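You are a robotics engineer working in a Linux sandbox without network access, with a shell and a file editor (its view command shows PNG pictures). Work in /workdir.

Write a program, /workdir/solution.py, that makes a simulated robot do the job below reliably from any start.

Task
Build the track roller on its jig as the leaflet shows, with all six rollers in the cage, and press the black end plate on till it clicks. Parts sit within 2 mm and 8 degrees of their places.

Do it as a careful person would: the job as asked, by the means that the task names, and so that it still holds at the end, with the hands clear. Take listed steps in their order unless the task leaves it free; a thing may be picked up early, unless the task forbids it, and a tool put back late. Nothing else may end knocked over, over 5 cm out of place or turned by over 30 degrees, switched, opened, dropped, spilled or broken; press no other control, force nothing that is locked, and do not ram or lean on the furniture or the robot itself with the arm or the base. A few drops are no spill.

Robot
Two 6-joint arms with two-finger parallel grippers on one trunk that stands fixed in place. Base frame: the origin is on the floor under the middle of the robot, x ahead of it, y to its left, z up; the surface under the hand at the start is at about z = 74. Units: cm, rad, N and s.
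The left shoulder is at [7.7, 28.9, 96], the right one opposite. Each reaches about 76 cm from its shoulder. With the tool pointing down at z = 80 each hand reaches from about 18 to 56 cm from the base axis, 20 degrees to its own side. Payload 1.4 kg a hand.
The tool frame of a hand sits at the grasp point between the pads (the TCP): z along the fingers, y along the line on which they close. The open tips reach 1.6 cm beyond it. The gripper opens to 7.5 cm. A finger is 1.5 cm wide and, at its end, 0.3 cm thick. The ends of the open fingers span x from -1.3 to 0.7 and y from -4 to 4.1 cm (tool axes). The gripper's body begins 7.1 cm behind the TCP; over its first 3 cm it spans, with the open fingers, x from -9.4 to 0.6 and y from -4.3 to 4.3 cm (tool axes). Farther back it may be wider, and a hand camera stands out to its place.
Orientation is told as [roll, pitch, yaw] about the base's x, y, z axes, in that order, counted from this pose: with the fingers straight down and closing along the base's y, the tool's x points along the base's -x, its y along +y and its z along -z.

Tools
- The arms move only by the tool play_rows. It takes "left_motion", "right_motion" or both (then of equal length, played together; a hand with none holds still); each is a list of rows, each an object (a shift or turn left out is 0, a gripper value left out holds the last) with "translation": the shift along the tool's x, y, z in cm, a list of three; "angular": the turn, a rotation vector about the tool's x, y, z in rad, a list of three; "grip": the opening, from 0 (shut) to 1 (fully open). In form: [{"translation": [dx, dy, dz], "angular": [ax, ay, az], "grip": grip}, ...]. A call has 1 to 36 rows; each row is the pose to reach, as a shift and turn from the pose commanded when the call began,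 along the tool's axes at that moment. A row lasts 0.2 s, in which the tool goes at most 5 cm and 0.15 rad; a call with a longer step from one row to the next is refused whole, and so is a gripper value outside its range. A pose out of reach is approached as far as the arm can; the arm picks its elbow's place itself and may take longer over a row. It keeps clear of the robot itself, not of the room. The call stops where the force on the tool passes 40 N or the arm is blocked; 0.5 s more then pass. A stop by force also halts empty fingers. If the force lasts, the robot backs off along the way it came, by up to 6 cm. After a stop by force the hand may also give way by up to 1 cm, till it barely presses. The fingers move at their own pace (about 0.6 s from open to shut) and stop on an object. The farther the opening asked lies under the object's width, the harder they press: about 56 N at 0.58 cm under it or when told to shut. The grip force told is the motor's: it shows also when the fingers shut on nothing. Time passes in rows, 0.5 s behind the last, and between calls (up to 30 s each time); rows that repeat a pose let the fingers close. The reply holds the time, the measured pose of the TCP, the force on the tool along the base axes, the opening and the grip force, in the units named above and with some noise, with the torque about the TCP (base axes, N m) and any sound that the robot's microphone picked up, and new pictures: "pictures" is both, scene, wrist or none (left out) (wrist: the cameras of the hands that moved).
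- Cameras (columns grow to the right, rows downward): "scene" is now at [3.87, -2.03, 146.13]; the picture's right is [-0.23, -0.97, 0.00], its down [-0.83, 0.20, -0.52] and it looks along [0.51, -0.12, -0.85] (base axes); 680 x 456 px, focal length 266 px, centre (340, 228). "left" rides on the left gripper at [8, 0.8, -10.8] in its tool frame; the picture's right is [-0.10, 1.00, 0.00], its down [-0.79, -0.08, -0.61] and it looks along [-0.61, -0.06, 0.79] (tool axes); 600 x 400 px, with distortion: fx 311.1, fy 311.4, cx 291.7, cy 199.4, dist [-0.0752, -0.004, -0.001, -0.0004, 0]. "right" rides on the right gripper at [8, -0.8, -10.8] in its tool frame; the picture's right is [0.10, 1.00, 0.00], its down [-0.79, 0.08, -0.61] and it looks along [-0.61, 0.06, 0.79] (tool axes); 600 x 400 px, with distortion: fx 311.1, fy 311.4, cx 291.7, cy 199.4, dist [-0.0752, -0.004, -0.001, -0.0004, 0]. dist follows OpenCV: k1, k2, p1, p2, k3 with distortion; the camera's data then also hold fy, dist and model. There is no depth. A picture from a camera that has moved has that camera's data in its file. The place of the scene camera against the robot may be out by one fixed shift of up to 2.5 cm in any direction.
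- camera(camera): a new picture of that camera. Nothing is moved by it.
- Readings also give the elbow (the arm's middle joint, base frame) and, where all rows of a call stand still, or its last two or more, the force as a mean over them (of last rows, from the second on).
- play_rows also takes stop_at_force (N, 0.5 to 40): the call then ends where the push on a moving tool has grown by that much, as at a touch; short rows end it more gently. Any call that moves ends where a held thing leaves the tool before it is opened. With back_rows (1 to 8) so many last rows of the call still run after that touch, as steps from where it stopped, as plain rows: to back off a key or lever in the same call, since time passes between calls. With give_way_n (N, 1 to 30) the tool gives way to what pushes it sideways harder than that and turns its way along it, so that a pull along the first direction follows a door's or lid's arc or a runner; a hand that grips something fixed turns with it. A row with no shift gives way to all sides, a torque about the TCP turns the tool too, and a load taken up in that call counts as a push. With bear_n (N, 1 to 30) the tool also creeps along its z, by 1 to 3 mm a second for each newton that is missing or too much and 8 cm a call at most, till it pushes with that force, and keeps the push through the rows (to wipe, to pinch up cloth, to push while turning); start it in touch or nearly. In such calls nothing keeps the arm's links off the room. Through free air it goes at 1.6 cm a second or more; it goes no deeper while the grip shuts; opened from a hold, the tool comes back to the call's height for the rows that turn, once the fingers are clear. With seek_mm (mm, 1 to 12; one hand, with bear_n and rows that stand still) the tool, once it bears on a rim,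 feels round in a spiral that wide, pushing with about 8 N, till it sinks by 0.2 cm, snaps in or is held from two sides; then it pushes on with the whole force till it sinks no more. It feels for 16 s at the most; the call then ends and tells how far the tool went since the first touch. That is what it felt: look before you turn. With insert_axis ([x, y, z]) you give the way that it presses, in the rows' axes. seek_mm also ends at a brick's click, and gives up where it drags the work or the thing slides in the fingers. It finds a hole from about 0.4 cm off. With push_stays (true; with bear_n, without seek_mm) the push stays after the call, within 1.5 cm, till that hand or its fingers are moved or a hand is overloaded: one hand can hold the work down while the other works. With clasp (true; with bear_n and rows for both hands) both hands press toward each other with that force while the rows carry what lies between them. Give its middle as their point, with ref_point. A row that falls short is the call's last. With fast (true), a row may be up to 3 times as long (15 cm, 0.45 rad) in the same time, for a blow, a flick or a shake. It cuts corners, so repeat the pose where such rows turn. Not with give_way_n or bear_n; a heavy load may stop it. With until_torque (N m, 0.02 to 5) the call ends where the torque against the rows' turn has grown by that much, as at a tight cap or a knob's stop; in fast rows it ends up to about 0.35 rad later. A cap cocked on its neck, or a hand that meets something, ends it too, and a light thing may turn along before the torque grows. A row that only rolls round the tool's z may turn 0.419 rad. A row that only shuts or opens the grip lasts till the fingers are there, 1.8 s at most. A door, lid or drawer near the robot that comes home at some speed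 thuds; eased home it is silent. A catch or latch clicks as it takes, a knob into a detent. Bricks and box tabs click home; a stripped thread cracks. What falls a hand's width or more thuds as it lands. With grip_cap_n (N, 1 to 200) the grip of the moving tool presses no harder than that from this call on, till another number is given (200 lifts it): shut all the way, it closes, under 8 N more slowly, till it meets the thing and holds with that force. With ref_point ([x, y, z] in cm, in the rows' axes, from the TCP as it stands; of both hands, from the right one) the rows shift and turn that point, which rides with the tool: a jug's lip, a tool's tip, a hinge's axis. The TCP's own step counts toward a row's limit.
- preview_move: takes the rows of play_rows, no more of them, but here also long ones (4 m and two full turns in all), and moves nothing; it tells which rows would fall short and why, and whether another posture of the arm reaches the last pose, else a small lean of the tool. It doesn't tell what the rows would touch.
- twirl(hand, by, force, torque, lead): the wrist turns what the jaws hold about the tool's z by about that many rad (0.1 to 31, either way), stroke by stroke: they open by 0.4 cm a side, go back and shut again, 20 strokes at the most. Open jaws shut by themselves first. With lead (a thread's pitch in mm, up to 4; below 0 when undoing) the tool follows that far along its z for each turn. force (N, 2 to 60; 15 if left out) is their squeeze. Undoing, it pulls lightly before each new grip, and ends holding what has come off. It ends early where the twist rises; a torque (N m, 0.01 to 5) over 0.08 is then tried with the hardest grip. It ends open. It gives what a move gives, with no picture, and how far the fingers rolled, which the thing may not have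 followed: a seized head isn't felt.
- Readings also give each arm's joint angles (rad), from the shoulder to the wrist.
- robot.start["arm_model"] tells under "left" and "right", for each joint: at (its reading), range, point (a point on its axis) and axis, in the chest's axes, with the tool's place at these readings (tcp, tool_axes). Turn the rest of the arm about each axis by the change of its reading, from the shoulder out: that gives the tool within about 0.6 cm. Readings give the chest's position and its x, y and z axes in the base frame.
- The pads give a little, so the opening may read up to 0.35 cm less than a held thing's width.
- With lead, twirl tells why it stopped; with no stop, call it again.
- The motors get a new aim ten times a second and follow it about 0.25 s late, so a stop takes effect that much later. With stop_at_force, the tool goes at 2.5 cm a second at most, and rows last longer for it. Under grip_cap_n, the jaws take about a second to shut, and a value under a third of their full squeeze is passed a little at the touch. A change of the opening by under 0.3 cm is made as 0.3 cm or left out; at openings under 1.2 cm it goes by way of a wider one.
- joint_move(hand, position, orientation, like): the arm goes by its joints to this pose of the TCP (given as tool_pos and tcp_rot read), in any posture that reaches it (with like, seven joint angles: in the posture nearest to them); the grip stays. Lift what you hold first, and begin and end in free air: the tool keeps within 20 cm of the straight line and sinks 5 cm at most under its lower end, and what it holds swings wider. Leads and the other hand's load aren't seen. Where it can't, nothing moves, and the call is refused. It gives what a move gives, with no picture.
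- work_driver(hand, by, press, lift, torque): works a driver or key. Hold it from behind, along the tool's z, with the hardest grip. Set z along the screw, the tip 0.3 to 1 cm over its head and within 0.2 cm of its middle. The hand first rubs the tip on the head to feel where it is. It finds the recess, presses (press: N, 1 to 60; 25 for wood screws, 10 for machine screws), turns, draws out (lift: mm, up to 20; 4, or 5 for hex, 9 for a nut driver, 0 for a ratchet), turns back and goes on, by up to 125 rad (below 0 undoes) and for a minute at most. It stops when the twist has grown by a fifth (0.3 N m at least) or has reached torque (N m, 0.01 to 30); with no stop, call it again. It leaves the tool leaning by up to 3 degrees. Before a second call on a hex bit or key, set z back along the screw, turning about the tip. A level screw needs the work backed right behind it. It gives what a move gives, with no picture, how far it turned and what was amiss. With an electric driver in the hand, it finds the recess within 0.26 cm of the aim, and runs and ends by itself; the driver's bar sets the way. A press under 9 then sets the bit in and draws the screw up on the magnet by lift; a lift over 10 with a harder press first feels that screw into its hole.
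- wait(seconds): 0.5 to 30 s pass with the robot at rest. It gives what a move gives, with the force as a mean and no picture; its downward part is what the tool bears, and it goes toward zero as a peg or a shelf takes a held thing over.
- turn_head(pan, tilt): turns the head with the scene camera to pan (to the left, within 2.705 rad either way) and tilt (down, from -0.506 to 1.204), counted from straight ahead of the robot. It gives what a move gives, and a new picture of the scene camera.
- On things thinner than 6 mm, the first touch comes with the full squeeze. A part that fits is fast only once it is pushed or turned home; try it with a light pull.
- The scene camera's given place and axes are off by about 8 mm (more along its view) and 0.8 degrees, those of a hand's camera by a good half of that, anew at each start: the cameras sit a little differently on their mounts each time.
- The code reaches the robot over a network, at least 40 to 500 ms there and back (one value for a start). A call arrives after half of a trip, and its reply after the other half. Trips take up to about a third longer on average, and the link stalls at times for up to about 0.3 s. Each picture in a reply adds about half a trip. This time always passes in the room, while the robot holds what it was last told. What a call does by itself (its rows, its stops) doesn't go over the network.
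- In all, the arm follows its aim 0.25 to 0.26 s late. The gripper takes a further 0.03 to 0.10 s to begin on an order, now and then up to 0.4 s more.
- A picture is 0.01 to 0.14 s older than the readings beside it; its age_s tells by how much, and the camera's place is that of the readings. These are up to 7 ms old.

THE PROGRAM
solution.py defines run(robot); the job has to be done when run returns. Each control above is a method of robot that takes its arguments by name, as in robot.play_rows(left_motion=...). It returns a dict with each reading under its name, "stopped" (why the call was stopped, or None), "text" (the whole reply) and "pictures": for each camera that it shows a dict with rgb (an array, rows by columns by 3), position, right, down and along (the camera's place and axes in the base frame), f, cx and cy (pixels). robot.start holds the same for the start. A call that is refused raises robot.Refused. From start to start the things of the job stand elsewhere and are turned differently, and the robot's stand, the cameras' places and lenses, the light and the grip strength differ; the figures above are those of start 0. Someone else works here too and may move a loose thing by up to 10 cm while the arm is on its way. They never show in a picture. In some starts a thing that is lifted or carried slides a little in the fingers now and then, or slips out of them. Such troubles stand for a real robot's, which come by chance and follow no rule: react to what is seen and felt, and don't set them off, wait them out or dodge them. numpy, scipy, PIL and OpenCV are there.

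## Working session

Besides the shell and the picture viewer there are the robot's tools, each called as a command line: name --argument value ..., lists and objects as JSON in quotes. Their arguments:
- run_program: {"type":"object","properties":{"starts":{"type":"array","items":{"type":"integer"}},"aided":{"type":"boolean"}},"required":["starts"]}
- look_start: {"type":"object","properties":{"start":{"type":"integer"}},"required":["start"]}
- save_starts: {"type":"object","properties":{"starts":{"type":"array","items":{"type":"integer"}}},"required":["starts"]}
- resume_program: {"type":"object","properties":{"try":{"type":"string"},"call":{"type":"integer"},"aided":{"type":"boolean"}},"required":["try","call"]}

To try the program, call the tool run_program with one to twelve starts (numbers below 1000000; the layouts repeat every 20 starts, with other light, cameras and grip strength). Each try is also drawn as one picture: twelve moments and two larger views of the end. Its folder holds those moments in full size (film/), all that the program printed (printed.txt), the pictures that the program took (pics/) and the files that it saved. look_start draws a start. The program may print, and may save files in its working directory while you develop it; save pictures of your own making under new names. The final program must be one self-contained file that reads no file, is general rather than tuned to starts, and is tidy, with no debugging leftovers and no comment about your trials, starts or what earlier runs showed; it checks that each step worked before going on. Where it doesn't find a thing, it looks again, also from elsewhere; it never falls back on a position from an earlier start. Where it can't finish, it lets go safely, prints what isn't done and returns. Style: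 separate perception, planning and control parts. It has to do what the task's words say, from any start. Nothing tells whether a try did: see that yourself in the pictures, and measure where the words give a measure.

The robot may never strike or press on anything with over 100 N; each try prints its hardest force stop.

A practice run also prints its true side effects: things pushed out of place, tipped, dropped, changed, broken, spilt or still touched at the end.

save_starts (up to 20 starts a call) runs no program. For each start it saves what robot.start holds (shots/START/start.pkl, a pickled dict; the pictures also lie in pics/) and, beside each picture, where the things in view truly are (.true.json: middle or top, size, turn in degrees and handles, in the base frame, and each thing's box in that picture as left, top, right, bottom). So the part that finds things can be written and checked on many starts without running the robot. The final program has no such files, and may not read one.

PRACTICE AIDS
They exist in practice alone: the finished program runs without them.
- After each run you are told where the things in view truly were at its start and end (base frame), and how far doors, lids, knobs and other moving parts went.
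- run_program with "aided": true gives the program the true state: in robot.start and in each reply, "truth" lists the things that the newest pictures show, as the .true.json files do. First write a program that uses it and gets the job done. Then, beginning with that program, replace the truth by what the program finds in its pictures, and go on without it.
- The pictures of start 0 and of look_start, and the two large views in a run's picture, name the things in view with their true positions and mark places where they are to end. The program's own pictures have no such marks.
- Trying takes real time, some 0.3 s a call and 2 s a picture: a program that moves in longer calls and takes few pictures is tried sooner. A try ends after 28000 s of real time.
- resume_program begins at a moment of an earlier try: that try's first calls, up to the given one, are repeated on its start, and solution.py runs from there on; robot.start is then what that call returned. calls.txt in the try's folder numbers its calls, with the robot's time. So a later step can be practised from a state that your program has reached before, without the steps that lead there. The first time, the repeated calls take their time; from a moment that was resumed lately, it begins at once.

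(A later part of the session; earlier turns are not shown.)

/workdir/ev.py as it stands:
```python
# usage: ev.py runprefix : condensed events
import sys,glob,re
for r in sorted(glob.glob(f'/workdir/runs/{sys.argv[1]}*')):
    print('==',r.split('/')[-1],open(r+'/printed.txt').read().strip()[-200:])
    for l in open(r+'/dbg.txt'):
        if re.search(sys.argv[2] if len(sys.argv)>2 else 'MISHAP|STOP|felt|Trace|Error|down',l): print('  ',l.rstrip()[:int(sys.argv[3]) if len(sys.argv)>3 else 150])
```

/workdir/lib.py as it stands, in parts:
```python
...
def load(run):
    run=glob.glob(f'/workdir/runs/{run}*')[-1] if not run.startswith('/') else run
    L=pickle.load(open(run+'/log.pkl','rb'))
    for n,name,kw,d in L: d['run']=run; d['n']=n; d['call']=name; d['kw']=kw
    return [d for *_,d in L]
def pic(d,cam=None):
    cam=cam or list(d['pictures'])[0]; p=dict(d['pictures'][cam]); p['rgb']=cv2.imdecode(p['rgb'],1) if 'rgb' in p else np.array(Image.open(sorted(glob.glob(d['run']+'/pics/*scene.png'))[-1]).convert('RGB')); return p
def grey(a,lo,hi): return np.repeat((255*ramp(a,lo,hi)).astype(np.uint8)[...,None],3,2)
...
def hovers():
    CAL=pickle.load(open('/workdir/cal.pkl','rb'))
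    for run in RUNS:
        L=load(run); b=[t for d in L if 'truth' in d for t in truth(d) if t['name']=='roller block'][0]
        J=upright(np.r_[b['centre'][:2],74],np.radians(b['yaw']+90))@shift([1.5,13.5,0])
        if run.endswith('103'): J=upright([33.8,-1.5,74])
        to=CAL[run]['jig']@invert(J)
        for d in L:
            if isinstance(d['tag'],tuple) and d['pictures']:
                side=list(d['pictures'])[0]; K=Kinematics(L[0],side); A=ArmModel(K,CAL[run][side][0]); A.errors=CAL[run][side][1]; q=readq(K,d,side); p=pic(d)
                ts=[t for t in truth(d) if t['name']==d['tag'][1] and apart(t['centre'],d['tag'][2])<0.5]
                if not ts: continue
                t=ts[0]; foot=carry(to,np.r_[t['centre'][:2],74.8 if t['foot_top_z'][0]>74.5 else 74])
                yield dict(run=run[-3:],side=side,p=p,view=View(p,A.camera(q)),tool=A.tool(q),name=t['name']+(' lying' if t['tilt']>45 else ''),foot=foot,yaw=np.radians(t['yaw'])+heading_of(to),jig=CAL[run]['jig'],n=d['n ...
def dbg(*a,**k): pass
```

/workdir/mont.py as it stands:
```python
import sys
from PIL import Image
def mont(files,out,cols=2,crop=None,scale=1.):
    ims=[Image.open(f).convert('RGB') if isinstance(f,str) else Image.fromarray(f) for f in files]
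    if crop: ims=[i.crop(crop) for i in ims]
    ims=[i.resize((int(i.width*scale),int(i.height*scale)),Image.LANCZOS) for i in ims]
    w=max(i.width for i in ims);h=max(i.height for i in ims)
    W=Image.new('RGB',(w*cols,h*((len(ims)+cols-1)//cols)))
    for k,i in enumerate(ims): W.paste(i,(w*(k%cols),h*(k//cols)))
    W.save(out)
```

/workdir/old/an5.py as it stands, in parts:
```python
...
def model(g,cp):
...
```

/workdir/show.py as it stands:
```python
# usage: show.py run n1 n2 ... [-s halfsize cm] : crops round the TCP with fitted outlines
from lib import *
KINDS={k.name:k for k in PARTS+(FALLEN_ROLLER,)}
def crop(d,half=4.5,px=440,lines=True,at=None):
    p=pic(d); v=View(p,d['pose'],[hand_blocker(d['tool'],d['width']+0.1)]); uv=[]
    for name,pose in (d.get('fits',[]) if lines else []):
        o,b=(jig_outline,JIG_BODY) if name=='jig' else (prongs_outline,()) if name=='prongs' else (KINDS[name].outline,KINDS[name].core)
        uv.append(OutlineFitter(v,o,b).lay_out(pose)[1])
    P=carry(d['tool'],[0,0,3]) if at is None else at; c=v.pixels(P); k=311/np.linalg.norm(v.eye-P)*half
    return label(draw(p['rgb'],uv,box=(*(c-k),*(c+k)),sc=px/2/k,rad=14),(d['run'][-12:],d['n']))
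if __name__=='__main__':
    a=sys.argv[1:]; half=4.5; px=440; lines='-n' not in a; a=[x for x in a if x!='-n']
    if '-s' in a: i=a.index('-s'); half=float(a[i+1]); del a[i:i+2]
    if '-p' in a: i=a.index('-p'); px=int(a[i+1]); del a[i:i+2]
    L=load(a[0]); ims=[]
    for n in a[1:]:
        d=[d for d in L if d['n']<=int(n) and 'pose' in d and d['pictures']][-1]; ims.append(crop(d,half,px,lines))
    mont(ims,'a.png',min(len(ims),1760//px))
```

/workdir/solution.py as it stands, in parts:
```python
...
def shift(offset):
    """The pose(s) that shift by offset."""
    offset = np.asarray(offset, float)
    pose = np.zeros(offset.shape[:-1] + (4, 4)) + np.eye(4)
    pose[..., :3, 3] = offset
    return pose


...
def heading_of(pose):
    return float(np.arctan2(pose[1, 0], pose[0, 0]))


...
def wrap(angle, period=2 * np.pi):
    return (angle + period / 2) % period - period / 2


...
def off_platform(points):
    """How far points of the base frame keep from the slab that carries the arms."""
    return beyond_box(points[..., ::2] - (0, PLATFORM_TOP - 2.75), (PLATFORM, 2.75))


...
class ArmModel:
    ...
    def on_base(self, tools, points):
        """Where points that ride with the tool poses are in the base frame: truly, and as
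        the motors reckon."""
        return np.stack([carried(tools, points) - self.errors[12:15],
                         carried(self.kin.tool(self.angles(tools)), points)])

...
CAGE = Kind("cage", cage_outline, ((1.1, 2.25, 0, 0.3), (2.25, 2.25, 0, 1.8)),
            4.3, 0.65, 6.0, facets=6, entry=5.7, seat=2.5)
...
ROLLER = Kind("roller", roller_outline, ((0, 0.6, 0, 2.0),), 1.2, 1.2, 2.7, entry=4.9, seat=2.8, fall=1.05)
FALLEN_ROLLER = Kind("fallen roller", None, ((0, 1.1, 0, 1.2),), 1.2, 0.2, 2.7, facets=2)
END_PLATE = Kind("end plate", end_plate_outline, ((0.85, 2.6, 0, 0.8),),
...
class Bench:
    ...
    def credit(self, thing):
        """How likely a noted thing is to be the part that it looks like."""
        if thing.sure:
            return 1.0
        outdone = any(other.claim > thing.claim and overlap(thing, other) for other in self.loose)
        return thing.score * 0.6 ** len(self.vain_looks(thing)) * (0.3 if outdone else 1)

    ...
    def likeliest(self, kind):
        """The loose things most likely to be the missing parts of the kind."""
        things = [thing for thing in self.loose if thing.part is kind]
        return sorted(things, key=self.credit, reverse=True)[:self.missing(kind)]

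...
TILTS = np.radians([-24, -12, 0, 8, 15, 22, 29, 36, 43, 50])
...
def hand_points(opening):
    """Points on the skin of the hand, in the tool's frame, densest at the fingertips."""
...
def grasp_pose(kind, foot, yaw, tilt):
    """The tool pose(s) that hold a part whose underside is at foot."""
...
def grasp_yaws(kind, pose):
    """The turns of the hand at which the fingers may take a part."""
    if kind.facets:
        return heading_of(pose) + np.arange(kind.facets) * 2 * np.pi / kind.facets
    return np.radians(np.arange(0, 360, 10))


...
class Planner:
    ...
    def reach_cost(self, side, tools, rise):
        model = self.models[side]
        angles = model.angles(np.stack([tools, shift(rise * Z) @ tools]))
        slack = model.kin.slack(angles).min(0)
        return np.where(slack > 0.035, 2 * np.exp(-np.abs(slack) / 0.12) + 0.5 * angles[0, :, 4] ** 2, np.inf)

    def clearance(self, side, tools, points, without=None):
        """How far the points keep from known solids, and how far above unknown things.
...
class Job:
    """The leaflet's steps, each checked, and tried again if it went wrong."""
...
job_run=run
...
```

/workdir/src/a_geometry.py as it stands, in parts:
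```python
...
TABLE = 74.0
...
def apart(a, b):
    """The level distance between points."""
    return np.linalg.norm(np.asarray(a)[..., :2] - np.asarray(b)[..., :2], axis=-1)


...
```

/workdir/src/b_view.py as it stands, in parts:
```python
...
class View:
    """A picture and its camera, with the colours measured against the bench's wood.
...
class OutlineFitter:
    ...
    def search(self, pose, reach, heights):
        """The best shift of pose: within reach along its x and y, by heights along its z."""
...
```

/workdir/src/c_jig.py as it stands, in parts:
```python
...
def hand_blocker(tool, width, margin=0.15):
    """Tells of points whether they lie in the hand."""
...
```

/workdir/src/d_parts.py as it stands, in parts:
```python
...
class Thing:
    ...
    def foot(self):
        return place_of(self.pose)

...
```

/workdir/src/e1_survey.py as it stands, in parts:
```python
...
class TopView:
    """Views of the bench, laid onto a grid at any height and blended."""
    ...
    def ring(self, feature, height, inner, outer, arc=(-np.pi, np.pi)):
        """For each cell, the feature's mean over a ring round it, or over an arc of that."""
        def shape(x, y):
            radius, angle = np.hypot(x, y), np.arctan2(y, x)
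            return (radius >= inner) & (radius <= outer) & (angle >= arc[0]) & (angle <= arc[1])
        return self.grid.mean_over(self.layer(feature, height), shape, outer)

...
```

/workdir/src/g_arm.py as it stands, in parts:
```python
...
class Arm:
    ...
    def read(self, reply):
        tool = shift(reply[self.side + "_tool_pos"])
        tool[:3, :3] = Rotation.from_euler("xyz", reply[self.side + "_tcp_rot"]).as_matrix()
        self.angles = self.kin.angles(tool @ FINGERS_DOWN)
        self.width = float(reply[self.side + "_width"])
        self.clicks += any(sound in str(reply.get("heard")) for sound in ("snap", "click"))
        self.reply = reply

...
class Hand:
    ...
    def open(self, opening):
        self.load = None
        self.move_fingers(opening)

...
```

run_program --starts '[103,117,106,112]' --aided true

```text
start 103: the program ran to its end; ended at 338 s after 117 calls; force stops 0; side effects: none; picture: runs/021_start103/film.png
truly, at the start (base frame, cm): flanged inner race middle [33.6, 6.6, 75.8], turned -96.0 degrees; brass cage middle [18.5, 1.7, 74.9], turned 23.0 degrees; steel tyre middle [38.4, 19.1, 75.2], turned 153.0 degrees; bearing roller middle [44.1, 11.5, 75.0], turned -61.0 degrees; bearing roller middle [28.4, -12.7, 74.6], turned 80.0 degrees; bearing roller middle [26.7, 1.7, 75.0], turned 40.0 degrees; bearing roller middle [29.2, 18.7, 75.0], turned -102.0 degrees; bearing roller middle [25.8, -16.9, 75.0], turned -141.0 degrees; bearing roller middle [37.5, 12.4, 75.0], turned -9.0 degrees; black end plate middle [23.1, 10.8, 74.4], turned 65.0 degrees; blue hose plug middle [32.9, 31.4, 74.7], turned -180.0 degrees; roller block middle [36.7, -12.9, 74.6], turned -79.0 degrees; green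 hose plug middle [23.9, 33.9, 74.7], turned -180.0 degrees; green steel type middle [34.9, -30.3, 77.0], turned -90.0 degrees; yellow hose plug middle [37.4, 44.9, 74.7], turned -180.0 degrees; red hose plug middle [28.4, 46.9, 74.7], turned -180.0 degrees
truly, at the end (base frame, cm): flanged inner race middle [33.8, -1.5, 77.8], turned -67.0 degrees; brass cage middle [18.5, 1.7, 74.9], turned 23.0 degrees; steel tyre middle [38.4, 19.1, 75.2], turned 153.0 degrees; bearing roller middle [44.1, 11.5, 75.0], turned -61.0 degrees; bearing roller middle [28.4, -12.7, 74.6], turned 80.0 degrees; bearing roller middle [26.7, 1.7, 75.0], turned 40.0 degrees; bearing roller middle [37.5, 12.4, 75.0], turned -9.0 degrees; black end plate middle [23.1, 10.8, 74.4], turned 65.0 degrees; red hose plug middle [28.4, 46.9, 74.7], turned -180.0 degrees; green hose plug middle [23.9, 33.9, 74.7], turned -180.0 degrees; red steel type middle [34.9, -34.7, 77.0], turned 0.0 degrees; blue steel type middle [34.9, -61.3, 77.0], turned 0.0 degrees; yellow hose plug middle [37.4, 44.9, 74.7], turned -180.0 degrees; green steel type middle [34.9, -30.3, 77.0], turned -90.0 degrees; orange steel type middle [34.9, -65.7, 77.0], turned -90.0 degrees; blue hose plug middle [32.9, 31.4, 74.7], turned -180.0 degrees
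Not done: the cage is out of reach; not fitted: 1 x cage, 1 x tyre, 6 x roller, 1 x end plate.

start 117: the program ran to its end; ended at 1196 s after 447 calls; force stops 0; side effects: none; picture: runs/021_start117/film.png
truly, at the start (base frame, cm): flanged inner race middle [45.9, 18.7, 75.8], turned -10.0 degrees; brass cage middle [40.5, -13.8, 74.9], turned -120.0 degrees; steel tyre middle [57.4, 10.8, 75.2], turned -57.0 degrees; bearing roller middle [33.2, -9.8, 75.0], turned 89.0 degrees; bearing roller middle [45.7, -20.5, 75.0], turned -162.0 degrees; bearing roller middle [53.6, -13.4, 75.0], turned -125.0 degrees; bearing roller middle [37.0, 11.1, 75.0], turned 168.0 degrees; bearing roller middle [33.9, 3.9, 75.0], turned 67.0 degrees; bearing roller middle [33.7, -0.9, 75.0], turned -76.0 degrees; black end plate middle [28.7, 7.0, 74.4], turned -75.0 degrees; blue hose plug middle [18.8, 27.8, 74.7], turned -135.0 degrees; leaflet middle [61.1, 30.6, 87.3], turned -41.0 degrees; roller block middle [51.1, -5.4, 74.6], turned -45.0 degrees; green steel type middle [63.8, -14.4, 77.0], turned -45.0 degrees
truly, at the end (base frame, cm): flanged inner race middle [42.6, 5.2, 77.8], turned -60.0 degrees; steel tyre middle [42.7, 5.2, 77.7], turned -79.0 degrees; black end plate middle [42.6, 5.2, 79.3], turned -84.0 degrees; hose chart middle [27.0, 65.9, 87.3], turned -45.0 degrees; blue hose plug middle [18.8, 27.8, 74.7], turned -135.0 degrees
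The track roller is built.

start 106: the program ran to its end; ended at 1317 s after 478 calls; force stops 0; side effects: none; picture: runs/021_start106/film.png
truly, at the start (base frame, cm): flanged inner race middle [34.2, 4.7, 75.8], turned -136.0 degrees; brass cage middle [19.9, 2.6, 74.9], turned 46.0 degrees; steel tyre middle [41.7, -15.4, 75.2], turned -160.0 degrees; bearing roller middle [40.6, -25.0, 75.0], turned -15.0 degrees; bearing roller middle [23.6, -37.0, 75.0], turned -79.0 degrees; bearing roller middle [41.4, 2.9, 75.0], turned -12.0 degrees; bearing roller middle [48.6, 1.1, 75.0], turned -42.0 degrees; bearing roller middle [21.7, -21.5, 75.0], turned 40.0 degrees; bearing roller middle [41.5, -34.1, 75.0], turned -81.0 degrees; black end plate middle [47.4, -23.7, 74.4], turned 98.0 degrees; roller block middle [32.3, -25.0, 74.6], turned -90.0 degrees; green steel type middle [34.9, -40.3, 77.0], turned -90.0 degrees; purple steel type middle [39.7, -40.3, 77.0], turned -90.0 degrees; red steel type middle [34.9, -44.7, 77.0], turned 0.0 degrees; type block middle [37.3, -42.5, 75.1], turned -90.0 degrees; white steel type middle [39.7, -44.7, 77.0], turned -180.0 degrees
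truly, at the end (base frame, cm): flanged inner race middle [33.8, -11.5, 77.8], turned -157.0 degrees; brass cage middle [33.9, -11.5, 77.4], turned 30.0 degrees; steel tyre middle [33.9, -11.5, 77.7], turned -101.0 degrees; black end plate middle [33.8, -11.5, 79.3], turned 88.0 degrees; red steel type middle [34.9, -44.7, 77.0], turned 0.0 degrees; green steel type middle [34.9, -40.3, 77.0], turned -90.0 degrees; red hose plug middle [28.4, 36.9, 74.7], turned -180.0 degrees; white steel type middle [39.7, -44.7, 77.0], turned -180.0 degrees; type block middle [37.3, -42.5, 75.1], turned -90.0 degrees; purple steel type middle [39.7, -40.3, 77.0], turned -90.0 degrees; yellow hose plug middle [37.4, 34.9, 74.7], turned -180.0 degrees; green hose plug middle [23.9, 23.9, 74.7], turned -180.0 degrees; roller block middle [32.3, -25.0, 74.6], turned -90.0 degrees; blue steel type middle [34.9, -71.3, 77.0], turned 0.0 degrees; brass wedge middle [45.8, -63.0, 77.2], turned -90.0 degrees; yellow steel type middle [39.7, -71.3, 77.0], turned -90.0 degrees
The track roller is built.

start 112: the program ran to its end; ended at 1803 s after 582 calls; force stops 0; side effects: tool number leaflet was pushed out of place; picture: runs/021_start112/film.png
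truly, at the start (base frame, cm): flanged inner race middle [23.1, 27.4, 75.8], turned 24.0 degrees; brass cage middle [33.5, 21.0, 74.9], turned 107.0 degrees; steel tyre middle [33.4, 32.8, 75.2], turned 135.0 degrees; bearing roller middle [23.1, 18.5, 75.0], turned -96.0 degrees; bearing roller middle [38.7, 19.8, 75.0], turned 130.0 degrees; bearing roller middle [42.8, 9.7, 75.0], turned 101.0 degrees; bearing roller middle [41.2, 1.6, 75.0], turned 1.0 degrees; bearing roller middle [35.6, 11.8, 75.8], turned 55.0 degrees; bearing roller middle [46.3, -0.3, 75.0], turned -100.0 degrees; black end plate middle [18.7, -2.0, 74.4], turned -68.0 degrees; roller block middle [32.3, -5.0, 74.6], turned -90.0 degrees; blue hose plug middle [32.9, 41.4, 74.7], turned -180.0 degrees; green hose plug middle [23.9, 43.9, 74.7], turned -180.0 degrees; green steel type middle [34.9, -20.3, 77.0], turned -90.0 degrees; purple steel type middle [39.7, -20.3, 77.0], turned -90.0 degrees; red steel type middle [34.9, -24.7, 77.0], turned 0.0 degrees
truly, at the end (base frame, cm): flanged inner race middle [33.8, 8.5, 77.8], turned -156.0 degrees; brass cage middle [33.9, 8.6, 77.4], turned 91.0 degrees; steel tyre middle [33.9, 8.6, 77.7], turned 96.0 degrees; bearing roller middle [32.4, 7.7, 77.8], turned -166.0 degrees; bearing roller middle [33.8, 10.3, 77.8], turned 151.0 degrees; bearing roller middle [35.3, 7.8, 77.8], turned 9.0 degrees; bearing roller middle [35.3, 9.5, 77.8], turned 160.0 degrees; bearing roller middle [33.8, 6.9, 77.8], turned 16.0 degrees; bearing roller middle [43.9, -9.1, 75.0], turned -96.0 degrees; black end plate middle [18.7, -2.0, 74.4], turned -68.0 degrees; green hose plug middle [23.9, 43.9, 74.7], turned -180.0 degrees; blue steel type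 middle [34.9, -51.3, 77.0], turned 0.0 degrees; orange steel type middle [34.9, -55.7, 77.0], turned -90.0 degrees; red hose plug middle [28.4, 56.9, 74.7], turned -180.0 degrees; blue hose plug middle [32.9, 41.4, 74.7], turned -180.0 degrees; yellow steel type middle [39.7, -51.3, 77.0], turned -90.0 degrees
Not done: the fingers missed the roller; not fitted: 1 x roller, 1 x end plate.
```

```bash
cd /workdir; python ev.py 021 'MISHAP|STOP|Trace|Error|down' 170; grep -E 'TAKE|recognise' runs/021_start112/dbg.txt | cut -c1-150 | tail -32
```

```text
== 021_start103 Not done: the cage is out of reach; not fitted: 1 x cage, 1 x tyre, 6 x roller, 1 x end plate.
== 021_start106 The track roller is built.
   114 MISHAP the cage is no longer there
   418 MISHAP the end plate is no longer there
== 021_start112 Not done: the fingers missed the roller; not fitted: 1 x roller, 1 x end plate.
   82   down [44.0 27.2 74.0] [0.5 -0.5 0.0]
   371 MISHAP the roller is no longer there
   383 MISHAP the fingers missed the roller
   402 MISHAP the roller is no longer there
   429 MISHAP the fingers missed the roller
   449 MISHAP the fingers missed the roller
   480 MISHAP the fingers missed the roller
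   491 MISHAP the roller is no longer there
   502 MISHAP the roller is no longer there
   513 MISHAP the roller is no longer there
   528 MISHAP the roller is no longer there
   559 MISHAP the fingers missed the roller
   579 MISHAP the fingers missed the roller
== 021_start117 The track roller is built.
262 recognise roller [47.0 -1.2 74.0] 0.96 []
267 recognise roller [43.6 8.8 74.0] 1.00 [[0.96 [0.0 0.2 0.0]]]
267 TAKE roller [43.6 8.9 74.0] left 1.70 [60.0 0.0] [330.0 0.0]
297 recognise roller [23.8 17.8 74.0] 0.92 [[1.00 [0.0 0.0 0.0]]]
297 TAKE roller [23.9 17.8 74.0] left 2.20 [280.0 0.0] [210.0 0.0]
327 recognise roller [39.4 19.0 74.0] 0.89 [[0.98 [0.2 0.0 0.0]]]
327 TAKE roller [39.6 19.0 74.0] left 2.30 [60.0 0.0] [80.0 0.0]
367 recognise roller [54.2 -17.2 74.0] 0.86 [[0.33 [0.0 -1.2 0.0]]]
367 TAKE roller [54.3 -18.6 74.0] right 11.50 [40.0 8.0] [330.0 8.0]
376 recognise roller [54.3 -18.6 74.0] 1.00 [[0.37 [1.0 -0.6 0.0]]]
376 TAKE roller [55.4 -19.2 74.0] right 12.50 [80.0 15.0] [30.0 15.0]
388 recognise roller [55.5 -19.3 73.9] 1.00 []
392 recognise roller [56.4 -17.2 74.0] 0.73 [[0.32 [1.0 -1.6 0.0]]]
392 TAKE roller [57.7 -19.0 74.0] right 12.70 [300.0 29.0] [30.0 29.0]
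408 recognise roller [58.0 -18.9 74.1] 1.00 [[0.31 [0.2 -0.2 -0.1]]]
408 TAKE roller [58.2 -19.2 74.0] right 14.80 [120.0 -12.0] [290.0 -12.0]
434 recognise roller [57.5 -21.1 73.9] 1.00 [[0.33 [0.0 -1.0 0.1]]]
434 TAKE roller [57.7 -22.2 74.0] right 21.10 [320.0 43.0] [30.0 43.0]
455 recognise roller [57.7 -22.3 74.1] 1.00 [[0.33 [0.2 -0.4 -0.1]]]
455 TAKE roller [58.0 -22.8 74.0] right 25.10 [320.0 29.0] [30.0 29.0]
486 recognise roller [60.0 -24.2 74.2] 1.00 [[0.34 [0.2 -0.4 -0.2]]]
486 TAKE roller [60.2 -24.9 74.0] right 33.90 [330.0 50.0] [30.0 50.0]
497 recognise roller [60.2 -24.9 74.0] 1.00 [[0.34 [-0.2 0.0 0.0]]]
497 TAKE roller [60.2 -25.0 74.0] right 35.20 [120.0 -12.0] [290.0 -12.0]
508 recognise roller [60.2 -25.0 74.0] 1.00 [[0.36 [0.0 0.0 0.0]]]
508 TAKE roller [60.4 -25.0 74.0] right 35.40 [300.0 43.0] [30.0 43.0]
519 recognise roller [60.4 -25.0 74.0] 1.00 [[0.33 [0.0 0.2 0.0]]]
519 TAKE roller [60.5 -25.0 74.0] right 36.80 [330.0 50.0] [30.0 50.0]
534 recognise roller [60.5 -24.9 74.0] 1.00 [[0.35 [-0.2 0.0 -0.0]]]
534 TAKE roller [60.5 -25.0 74.0] right 35.70 [320.0 29.0] [30.0 29.0]
565 recognise roller [61.6 -25.4 74.2] 1.00 [[0.34 [-1.6 -0.4 -0.2]]]
565 TAKE roller [60.2 -26.0 74.0] right 36.40 [0.0 50.0] [30.0 50.0]
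```

View /workdir/runs/021_start112/film.png

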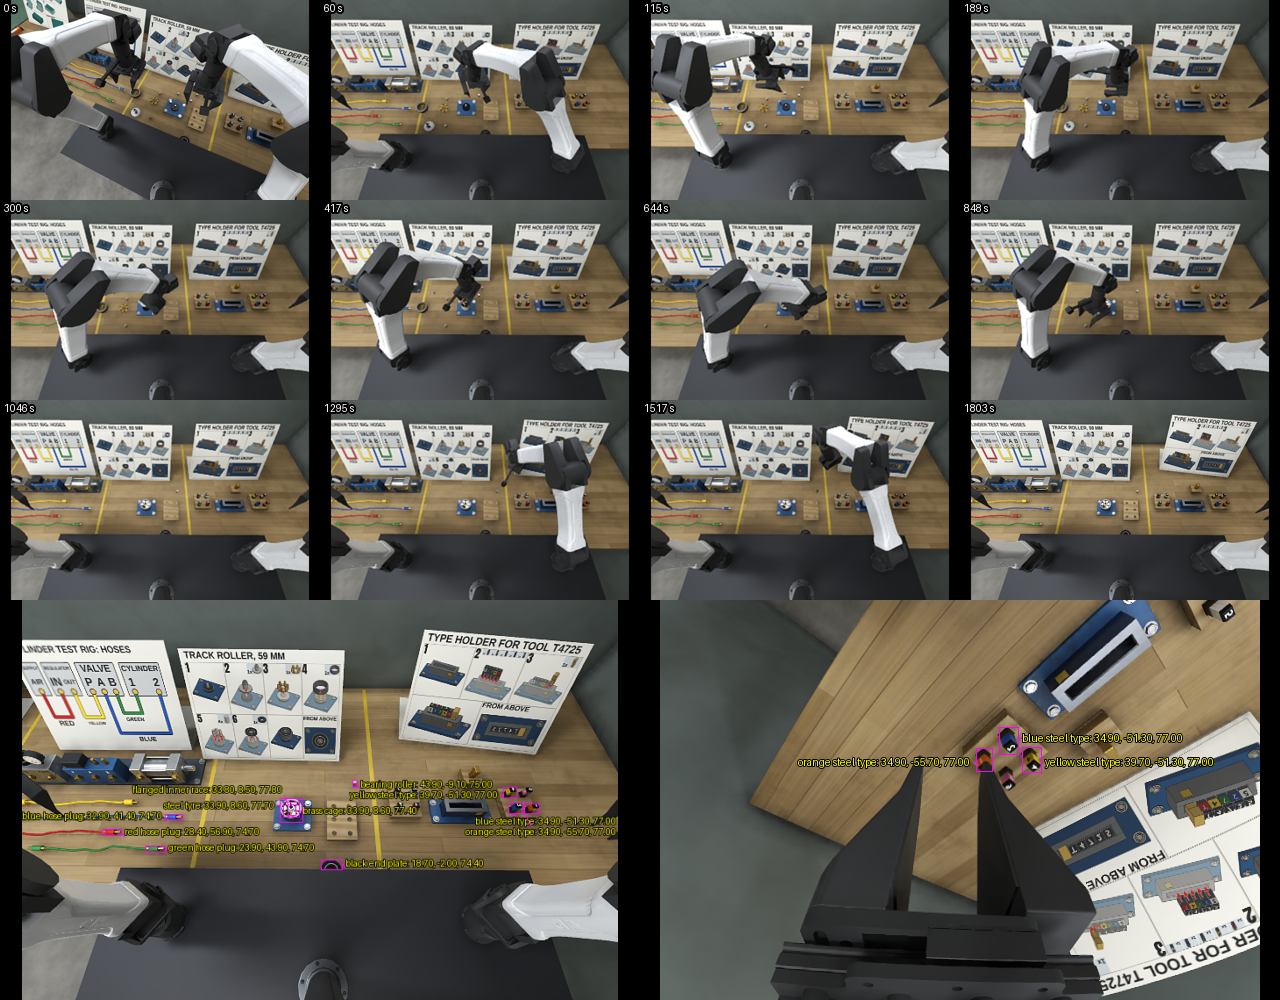

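```bash
cd /workdir && cat > t21.py <<'E'
from lib import *
import re
from show import crop
ims=[]
for r in sorted(glob.glob('runs/019_*')+glob.glob('runs/021_*')+glob.glob('runs/018_*')):
    L=load('/workdir/'+r); o=[]
    lines=open(r+'/dbg.txt').read().split('\n')
    for l,nx in zip(lines,lines[1:]):
        m=re.match(r'(\d+) recognise roller \[([-\d. ]+)\] ([\d.]+) \[(\[([\d.]+) \[([-\d. ]+)\])?',l)
        if not m or not m[4]: continue
        d=L[int(m[1])]; foot=np.array(m[2].split(),float)+np.array(m[6].split(),float)
        v=View(pic(d),d['pose'],[hand_blocker(d['tool'],7.6)])
        a=TopView([v],foot,2.5,0.1); h=foot[2]-TABLE+2
        disc=a.ring('steel',h,0,0.45); ring=a.ring('steel',h,0.85,1.25); s=(disc-2*ring)*(apart(a.grid.xy,foot)<0.6); k=np.unravel_index(s.argmax(),s.shape)
        sup=re.search(r'locate roller ([\d.]+)',nx)
        o.append('%s:%.2f/%.2f/%s'%(m[1],float(m[5]),s[k],sup and sup[1]))
        if float(m[5])<0.6 and len(ims)<8 and int(m[1])<460: ims.append(crop(d,4,300,at=foot+2*Z))
    print(r[-7:],' '.join(o))
mont(ims,'a.png',4)
E
python t21.py; grep -E 'locate|recogn' runs/021_start106/dbg.txt | awk '$1>105 && $1<125 || $1>410 && $1<430' | cut -c1-140
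```

```text
tart102 175:0.88/0.81/None 195:0.97/0.99/0.75 239:0.93/0.99/0.73 269:0.97/1.00/0.81 300:0.98/0.99/0.96 336:0.99/1.00/0.80 369:0.94/0.97/0.73
tart105 202:0.94/0.99/0.76 236:0.89/0.95/0.62 293:0.95/0.98/0.75 325:0.56/0.67/0.52 393:0.88/0.98/0.75 433:0.99/1.00/0.68
tart100 177:0.96/0.98/0.56 213:0.82/0.95/0.61 251:0.96/0.99/0.72 281:0.86/0.95/0.64 314:0.98/1.00/0.73 376:0.95/0.98/0.64 421:0.98/0.99/0.71
tart103 
tart107 108:0.58/0.64/0.79 243:0.90/0.97/0.74 283:0.92/0.99/0.80 324:0.96/0.98/0.79 367:0.85/0.99/0.71 400:0.93/0.99/0.78 450:0.92/0.98/0.52
tart117 
tart103 
tart106 195:0.95/1.00/0.54 229:0.93/0.99/0.81 267:1.00/1.00/0.79 302:0.97/0.99/0.68 345:1.00/1.00/1.00 374:0.85/0.99/0.56
tart112 194:0.99/1.00/0.83 229:0.99/1.00/0.72 267:0.96/1.00/0.82 297:1.00/1.00/0.96 327:0.98/1.00/0.94 367:0.33/0.20/0.37 376:0.37/0.19/0.39 392:0.32/0.18/0.38 408:0.31/0.18/0.36 434:0.33/0.19/0.46 455:0.33/0.18/0.45 486:0.34/0.18/0.44 497:0.34/0.19/0.50 508:0.36/0.20/0.50 519:0.33/0.20/0.44 534:0.35/0.19/0.51 565:0.34/0.18/0.44
tart117 180:1.00/1.00/0.85 208:0.96/1.00/0.69 238:0.93/0.98/0.62 269:0.86/0.93/0.60 323:0.84/0.92/0.66 362:0.88/0.95/0.69
110 recognise cage [21.8 2.2 74.0] 0.63 [[1.00 [-1.4 -0.6 0.0]]]
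110 locate cage 0.46 1.00 [6.4 0.9 0.0]
114 locate cage 0.32 1.00 [0.6 -0.4 0.0]
119 recognise cage [21.0 1.7 74.0] 1.00 [[1.00 [-0.6 -0.2 -0.0]]]
119 locate cage 0.51 1.00 [5.8 1.6 0.0]
124 locate cage 0.46 1.00 [-2.0 0.2 0.0]
414 recognise end plate [48.8 -24.2 74.0] 1.00 [[1.00 [0.2 0.0 0.0]]]
414 locate end plate 0.81 1.00 [0.9 0.8 -0.0]
418 locate end plate 0.56 1.00 [-2.2 -0.5 -0.1]
423 recognise end plate [49.1 -24.1 74.0] 1.00 [[1.00 [-0.2 0.0 0.0]]]
423 locate end plate 0.88 1.00 [1.9 0.0 -0.0]
428 locate end plate 0.75 1.00 [-1.3 0.2 -0.1]
```

View /workdir/a.png

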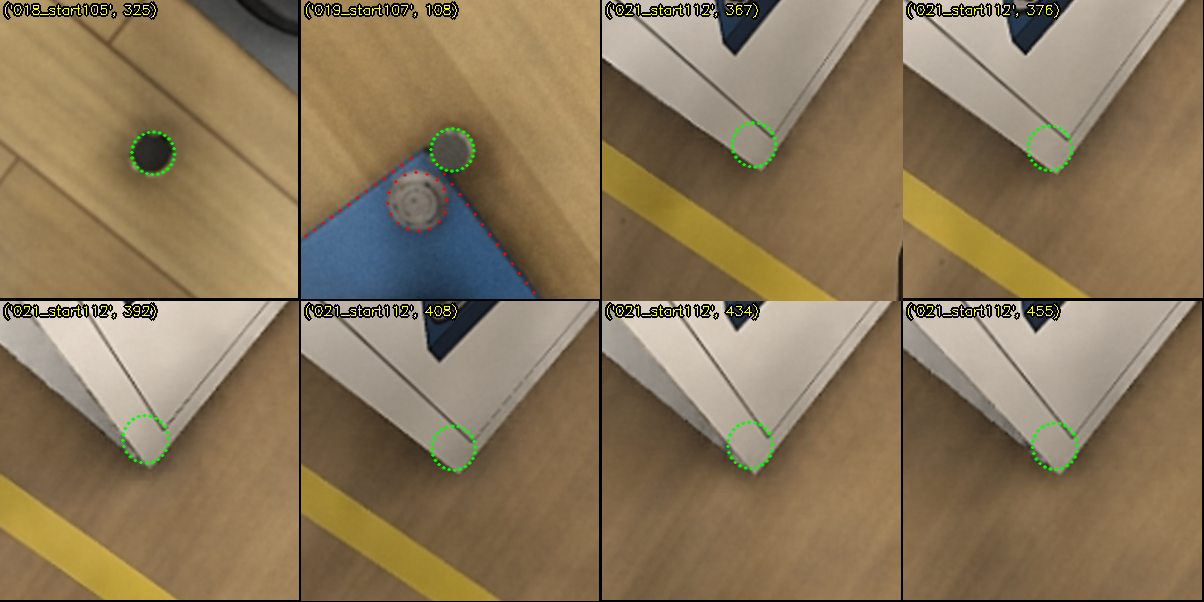

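```bash
cd /workdir && cat > replay.py <<'E'
# replay(run, upto) -> namespace of that run's solution.py, with its Job at call upto
import glob,pickle,cv2,sys,types,os,numpy as np
class End(BaseException): pass
def replay(run,upto=10**9):
    run=glob.glob(f'/workdir/runs/{run}*')[-1]; L=[d for *_,d in pickle.load(open(run+'/log.pkl','rb'))]
    def full(d):
        d=dict(d); d['pictures']={c:dict(p,rgb=cv2.imdecode(p['rgb'],1)) for c,p in d['pictures'].items()}; return d
    class R:
        start=full(L[0]); n=0; Refused=Exception
        def __getattr__(s,name):
            def f(**k):
                s.n+=1
                if s.n>upto or s.n>=len(L): raise End()
                return full(L[s.n])
            return f
    m=types.ModuleType('sol'); sys.modules['sol']=m; exec(compile(open(run+'/solution.py').read(),'sol','exec'),m.__dict__)
    m.dbg=lambda *a,**k:None; init=m.Job.__init__
    def keep(s,r): m.job=s; init(s,r)
    m.Job.__init__=keep
    try: m.job_run(R())
    except End: pass
    return m
def adopt(m,ns):
    """rebuild bench and planner of replayed module m with the classes of namespace ns"""
    K={k.name:k for k in ns['PARTS']+(ns['FALLEN_ROLLER'],)}; T=lambda t:ns['Thing'](K[t.kind.name],t.pose,t.score,t.sure)
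    B=ns['Bench'].__new__(ns['Bench']); B.__dict__.update(m.job.bench.__dict__); B.loose=[T(t) for t in B.loose]; B.built=[T(t) for t in B.built]; B.refuted=[(T(t),e) for t,e in B.refuted]
    M={}
    for s,h in m.job.mover.hands.items():
        M[s]=ns['ArmModel'].__new__(ns['ArmModel']); M[s].__dict__.update(h.model.__dict__)
    return B,ns['Planner'](B,M)
E
cat > t22.py <<'E'
from lib import *
from replay import *
m=replay('021_start103'); B,P=adopt(m,globals())
t=B.likeliest(CAGE)[0]; print(t.foot,np.degrees(heading_of(t.pose)),[(x.kind.name,x.foot.round(1),round(B.credit(x),2)) for x in B.loose if apart(x.foot,t.foot)<13])
for side,M in P.models.items():
    print(side,M.errors[12:15],np.degrees(M.errors[:6]).round(1))
    for yaw in grasp_yaws(CAGE,t.pose):
        if abs(wrap(yaw))>1.2: continue
        for tilt in TILTS[:3]:
            T=grasp_pose(CAGE,t.foot,yaw,tilt)[None]; pts=hand_points(6.0)
            o=[]
            for h in (0,2,3):
                a,b=off_platform(M.on_base(shift(h*Z)@T,pts)); o.append('%.1f %.1f %s'%(a.min(),b.min(),pts[b.argmin()].round(0)))
            print(' %4.0f %4.0f'%(np.degrees(wrap(yaw)),np.degrees(tilt)),P.reach_cost(side,T,6).round(1),P.clearance(side,T,pts,t)[0].round(2),o)
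E
time python t22.py
```

```text
Not done: the cage is out of reach; not fitted: 1 x cage, 1 x tyre, 6 x roller, 1 x end plate.
[20.57  0.87 74.  ] 19.638380070269566 [('roller', array([26.4, 10.6, 74. ]), 0.19), ('roller', array([25.6,  8.2, 74. ]), 0.18), ('roller', array([23.8,  8.4, 74. ]), 0.18), ('roller', array([29.1,  0.8, 74. ]), 1.0), ('roller', array([23.8, 11. , 74. ]), 0.17), ('roller', array([23.2,  9.4, 74. ]), 0.17), ('roller', array([25.2, 11.4, 74. ]), 0.17), ('end plate', array([25., 10., 74.]), 1.0), ('roller', array([20.4, -2.3, 74. ]), 0.93), ('cage', array([20.6,  0.9, 74. ]), 1.0)]
right [ 2.14 -0.66  0.24] [-0.6 -0.1  0.6 -1.   0.3 -3. ]
   20  -24 [0.2] [-0.27] ['2.3 1.9 [ 1.  4. -3.]', '1.7 1.3 [ 1.  4. -1.]', '1.4 0.9 [1. 4. 0.]']
   20  -12 [0.] [-0.38] ['1.3 1.1 [ 1.  5. -4.]', '1.2 0.8 [ 1.  4. -1.]', '1.1 0.7 [ 1.  4. -0.]']
   20    0 [0.] [-1.68] ['0.0 -0.2 [ 1.  6. -6.]', '0.0 -0.2 [ 1.  6. -6.]', '0.0 -0.2 [ 1.  6. -6.]']
  -40  -24 [0.1] [-1.16] ['0.6 0.3 [ 1. -5. -4.]', '0.5 0.2 [ 1. -4. -2.]', '0.3 -0.1 [ 1. -4. -0.]']
  -40  -12 [0.1] [-2.26] ['-0.5 -0.8 [ 1. -6. -6.]', '-0.5 -0.8 [ 1. -6. -6.]', '-0.4 -0.6 [ 1. -5. -5.]']
  -40    0 [0.3] [-3.45] ['-1.6 -1.9 [ 1. -6. -6.]', '-1.5 -1.6 [ 1. -5. -5.]', '-1.3 -1.5 [ 1. -5. -5.]']
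left [1.43 0.14 0.09] [ 0.7 -0.1 -0.7 -2.2  3.9 -2. ]
   20  -24 [0.1] [-0.27] ['2.9 2.6 [ 1.  4. -3.]', '2.3 2.0 [ 1.  4. -1.]', '2.0 1.7 [1. 4. 0.]']
   20  -12 [0.] [-0.24] ['1.6 1.3 [  4.   3. -10.]', '1.9 1.7 [ 1.  4. -1.]', '1.7 1.6 [ 1.  4. -0.]']
   20    0 [0.] [-1.52] ['0.7 -0.0 [  8.  -3. -10.]', '0.7 0.7 [ 1.  6. -6.]', '0.7 0.7 [ 1.  6. -6.]']
  -40  -24 [0.5] [-0.51] ['1.3 1.0 [ 1. -6. -6.]', '1.1 0.9 [ 1. -4. -1.]', '0.9 0.8 [ 1. -4.  0.]']
  -40  -12 [0.] [-1.56] ['0.2 -0.1 [ 1. -6. -6.]', '0.2 -0.1 [ 1. -6. -6.]', '0.2 -0.1 [ 1. -6. -6.]']
  -40    0 [0.] [-2.6] ['-0.9 -1.1 [ 1. -6. -6.]', '-0.9 -1.1 [ 1. -6. -6.]', '-0.6 -0.7 [ 1. -5. -5.]']
real	0m21.093s
user	0m20.119s
sys	0m0.897s
```

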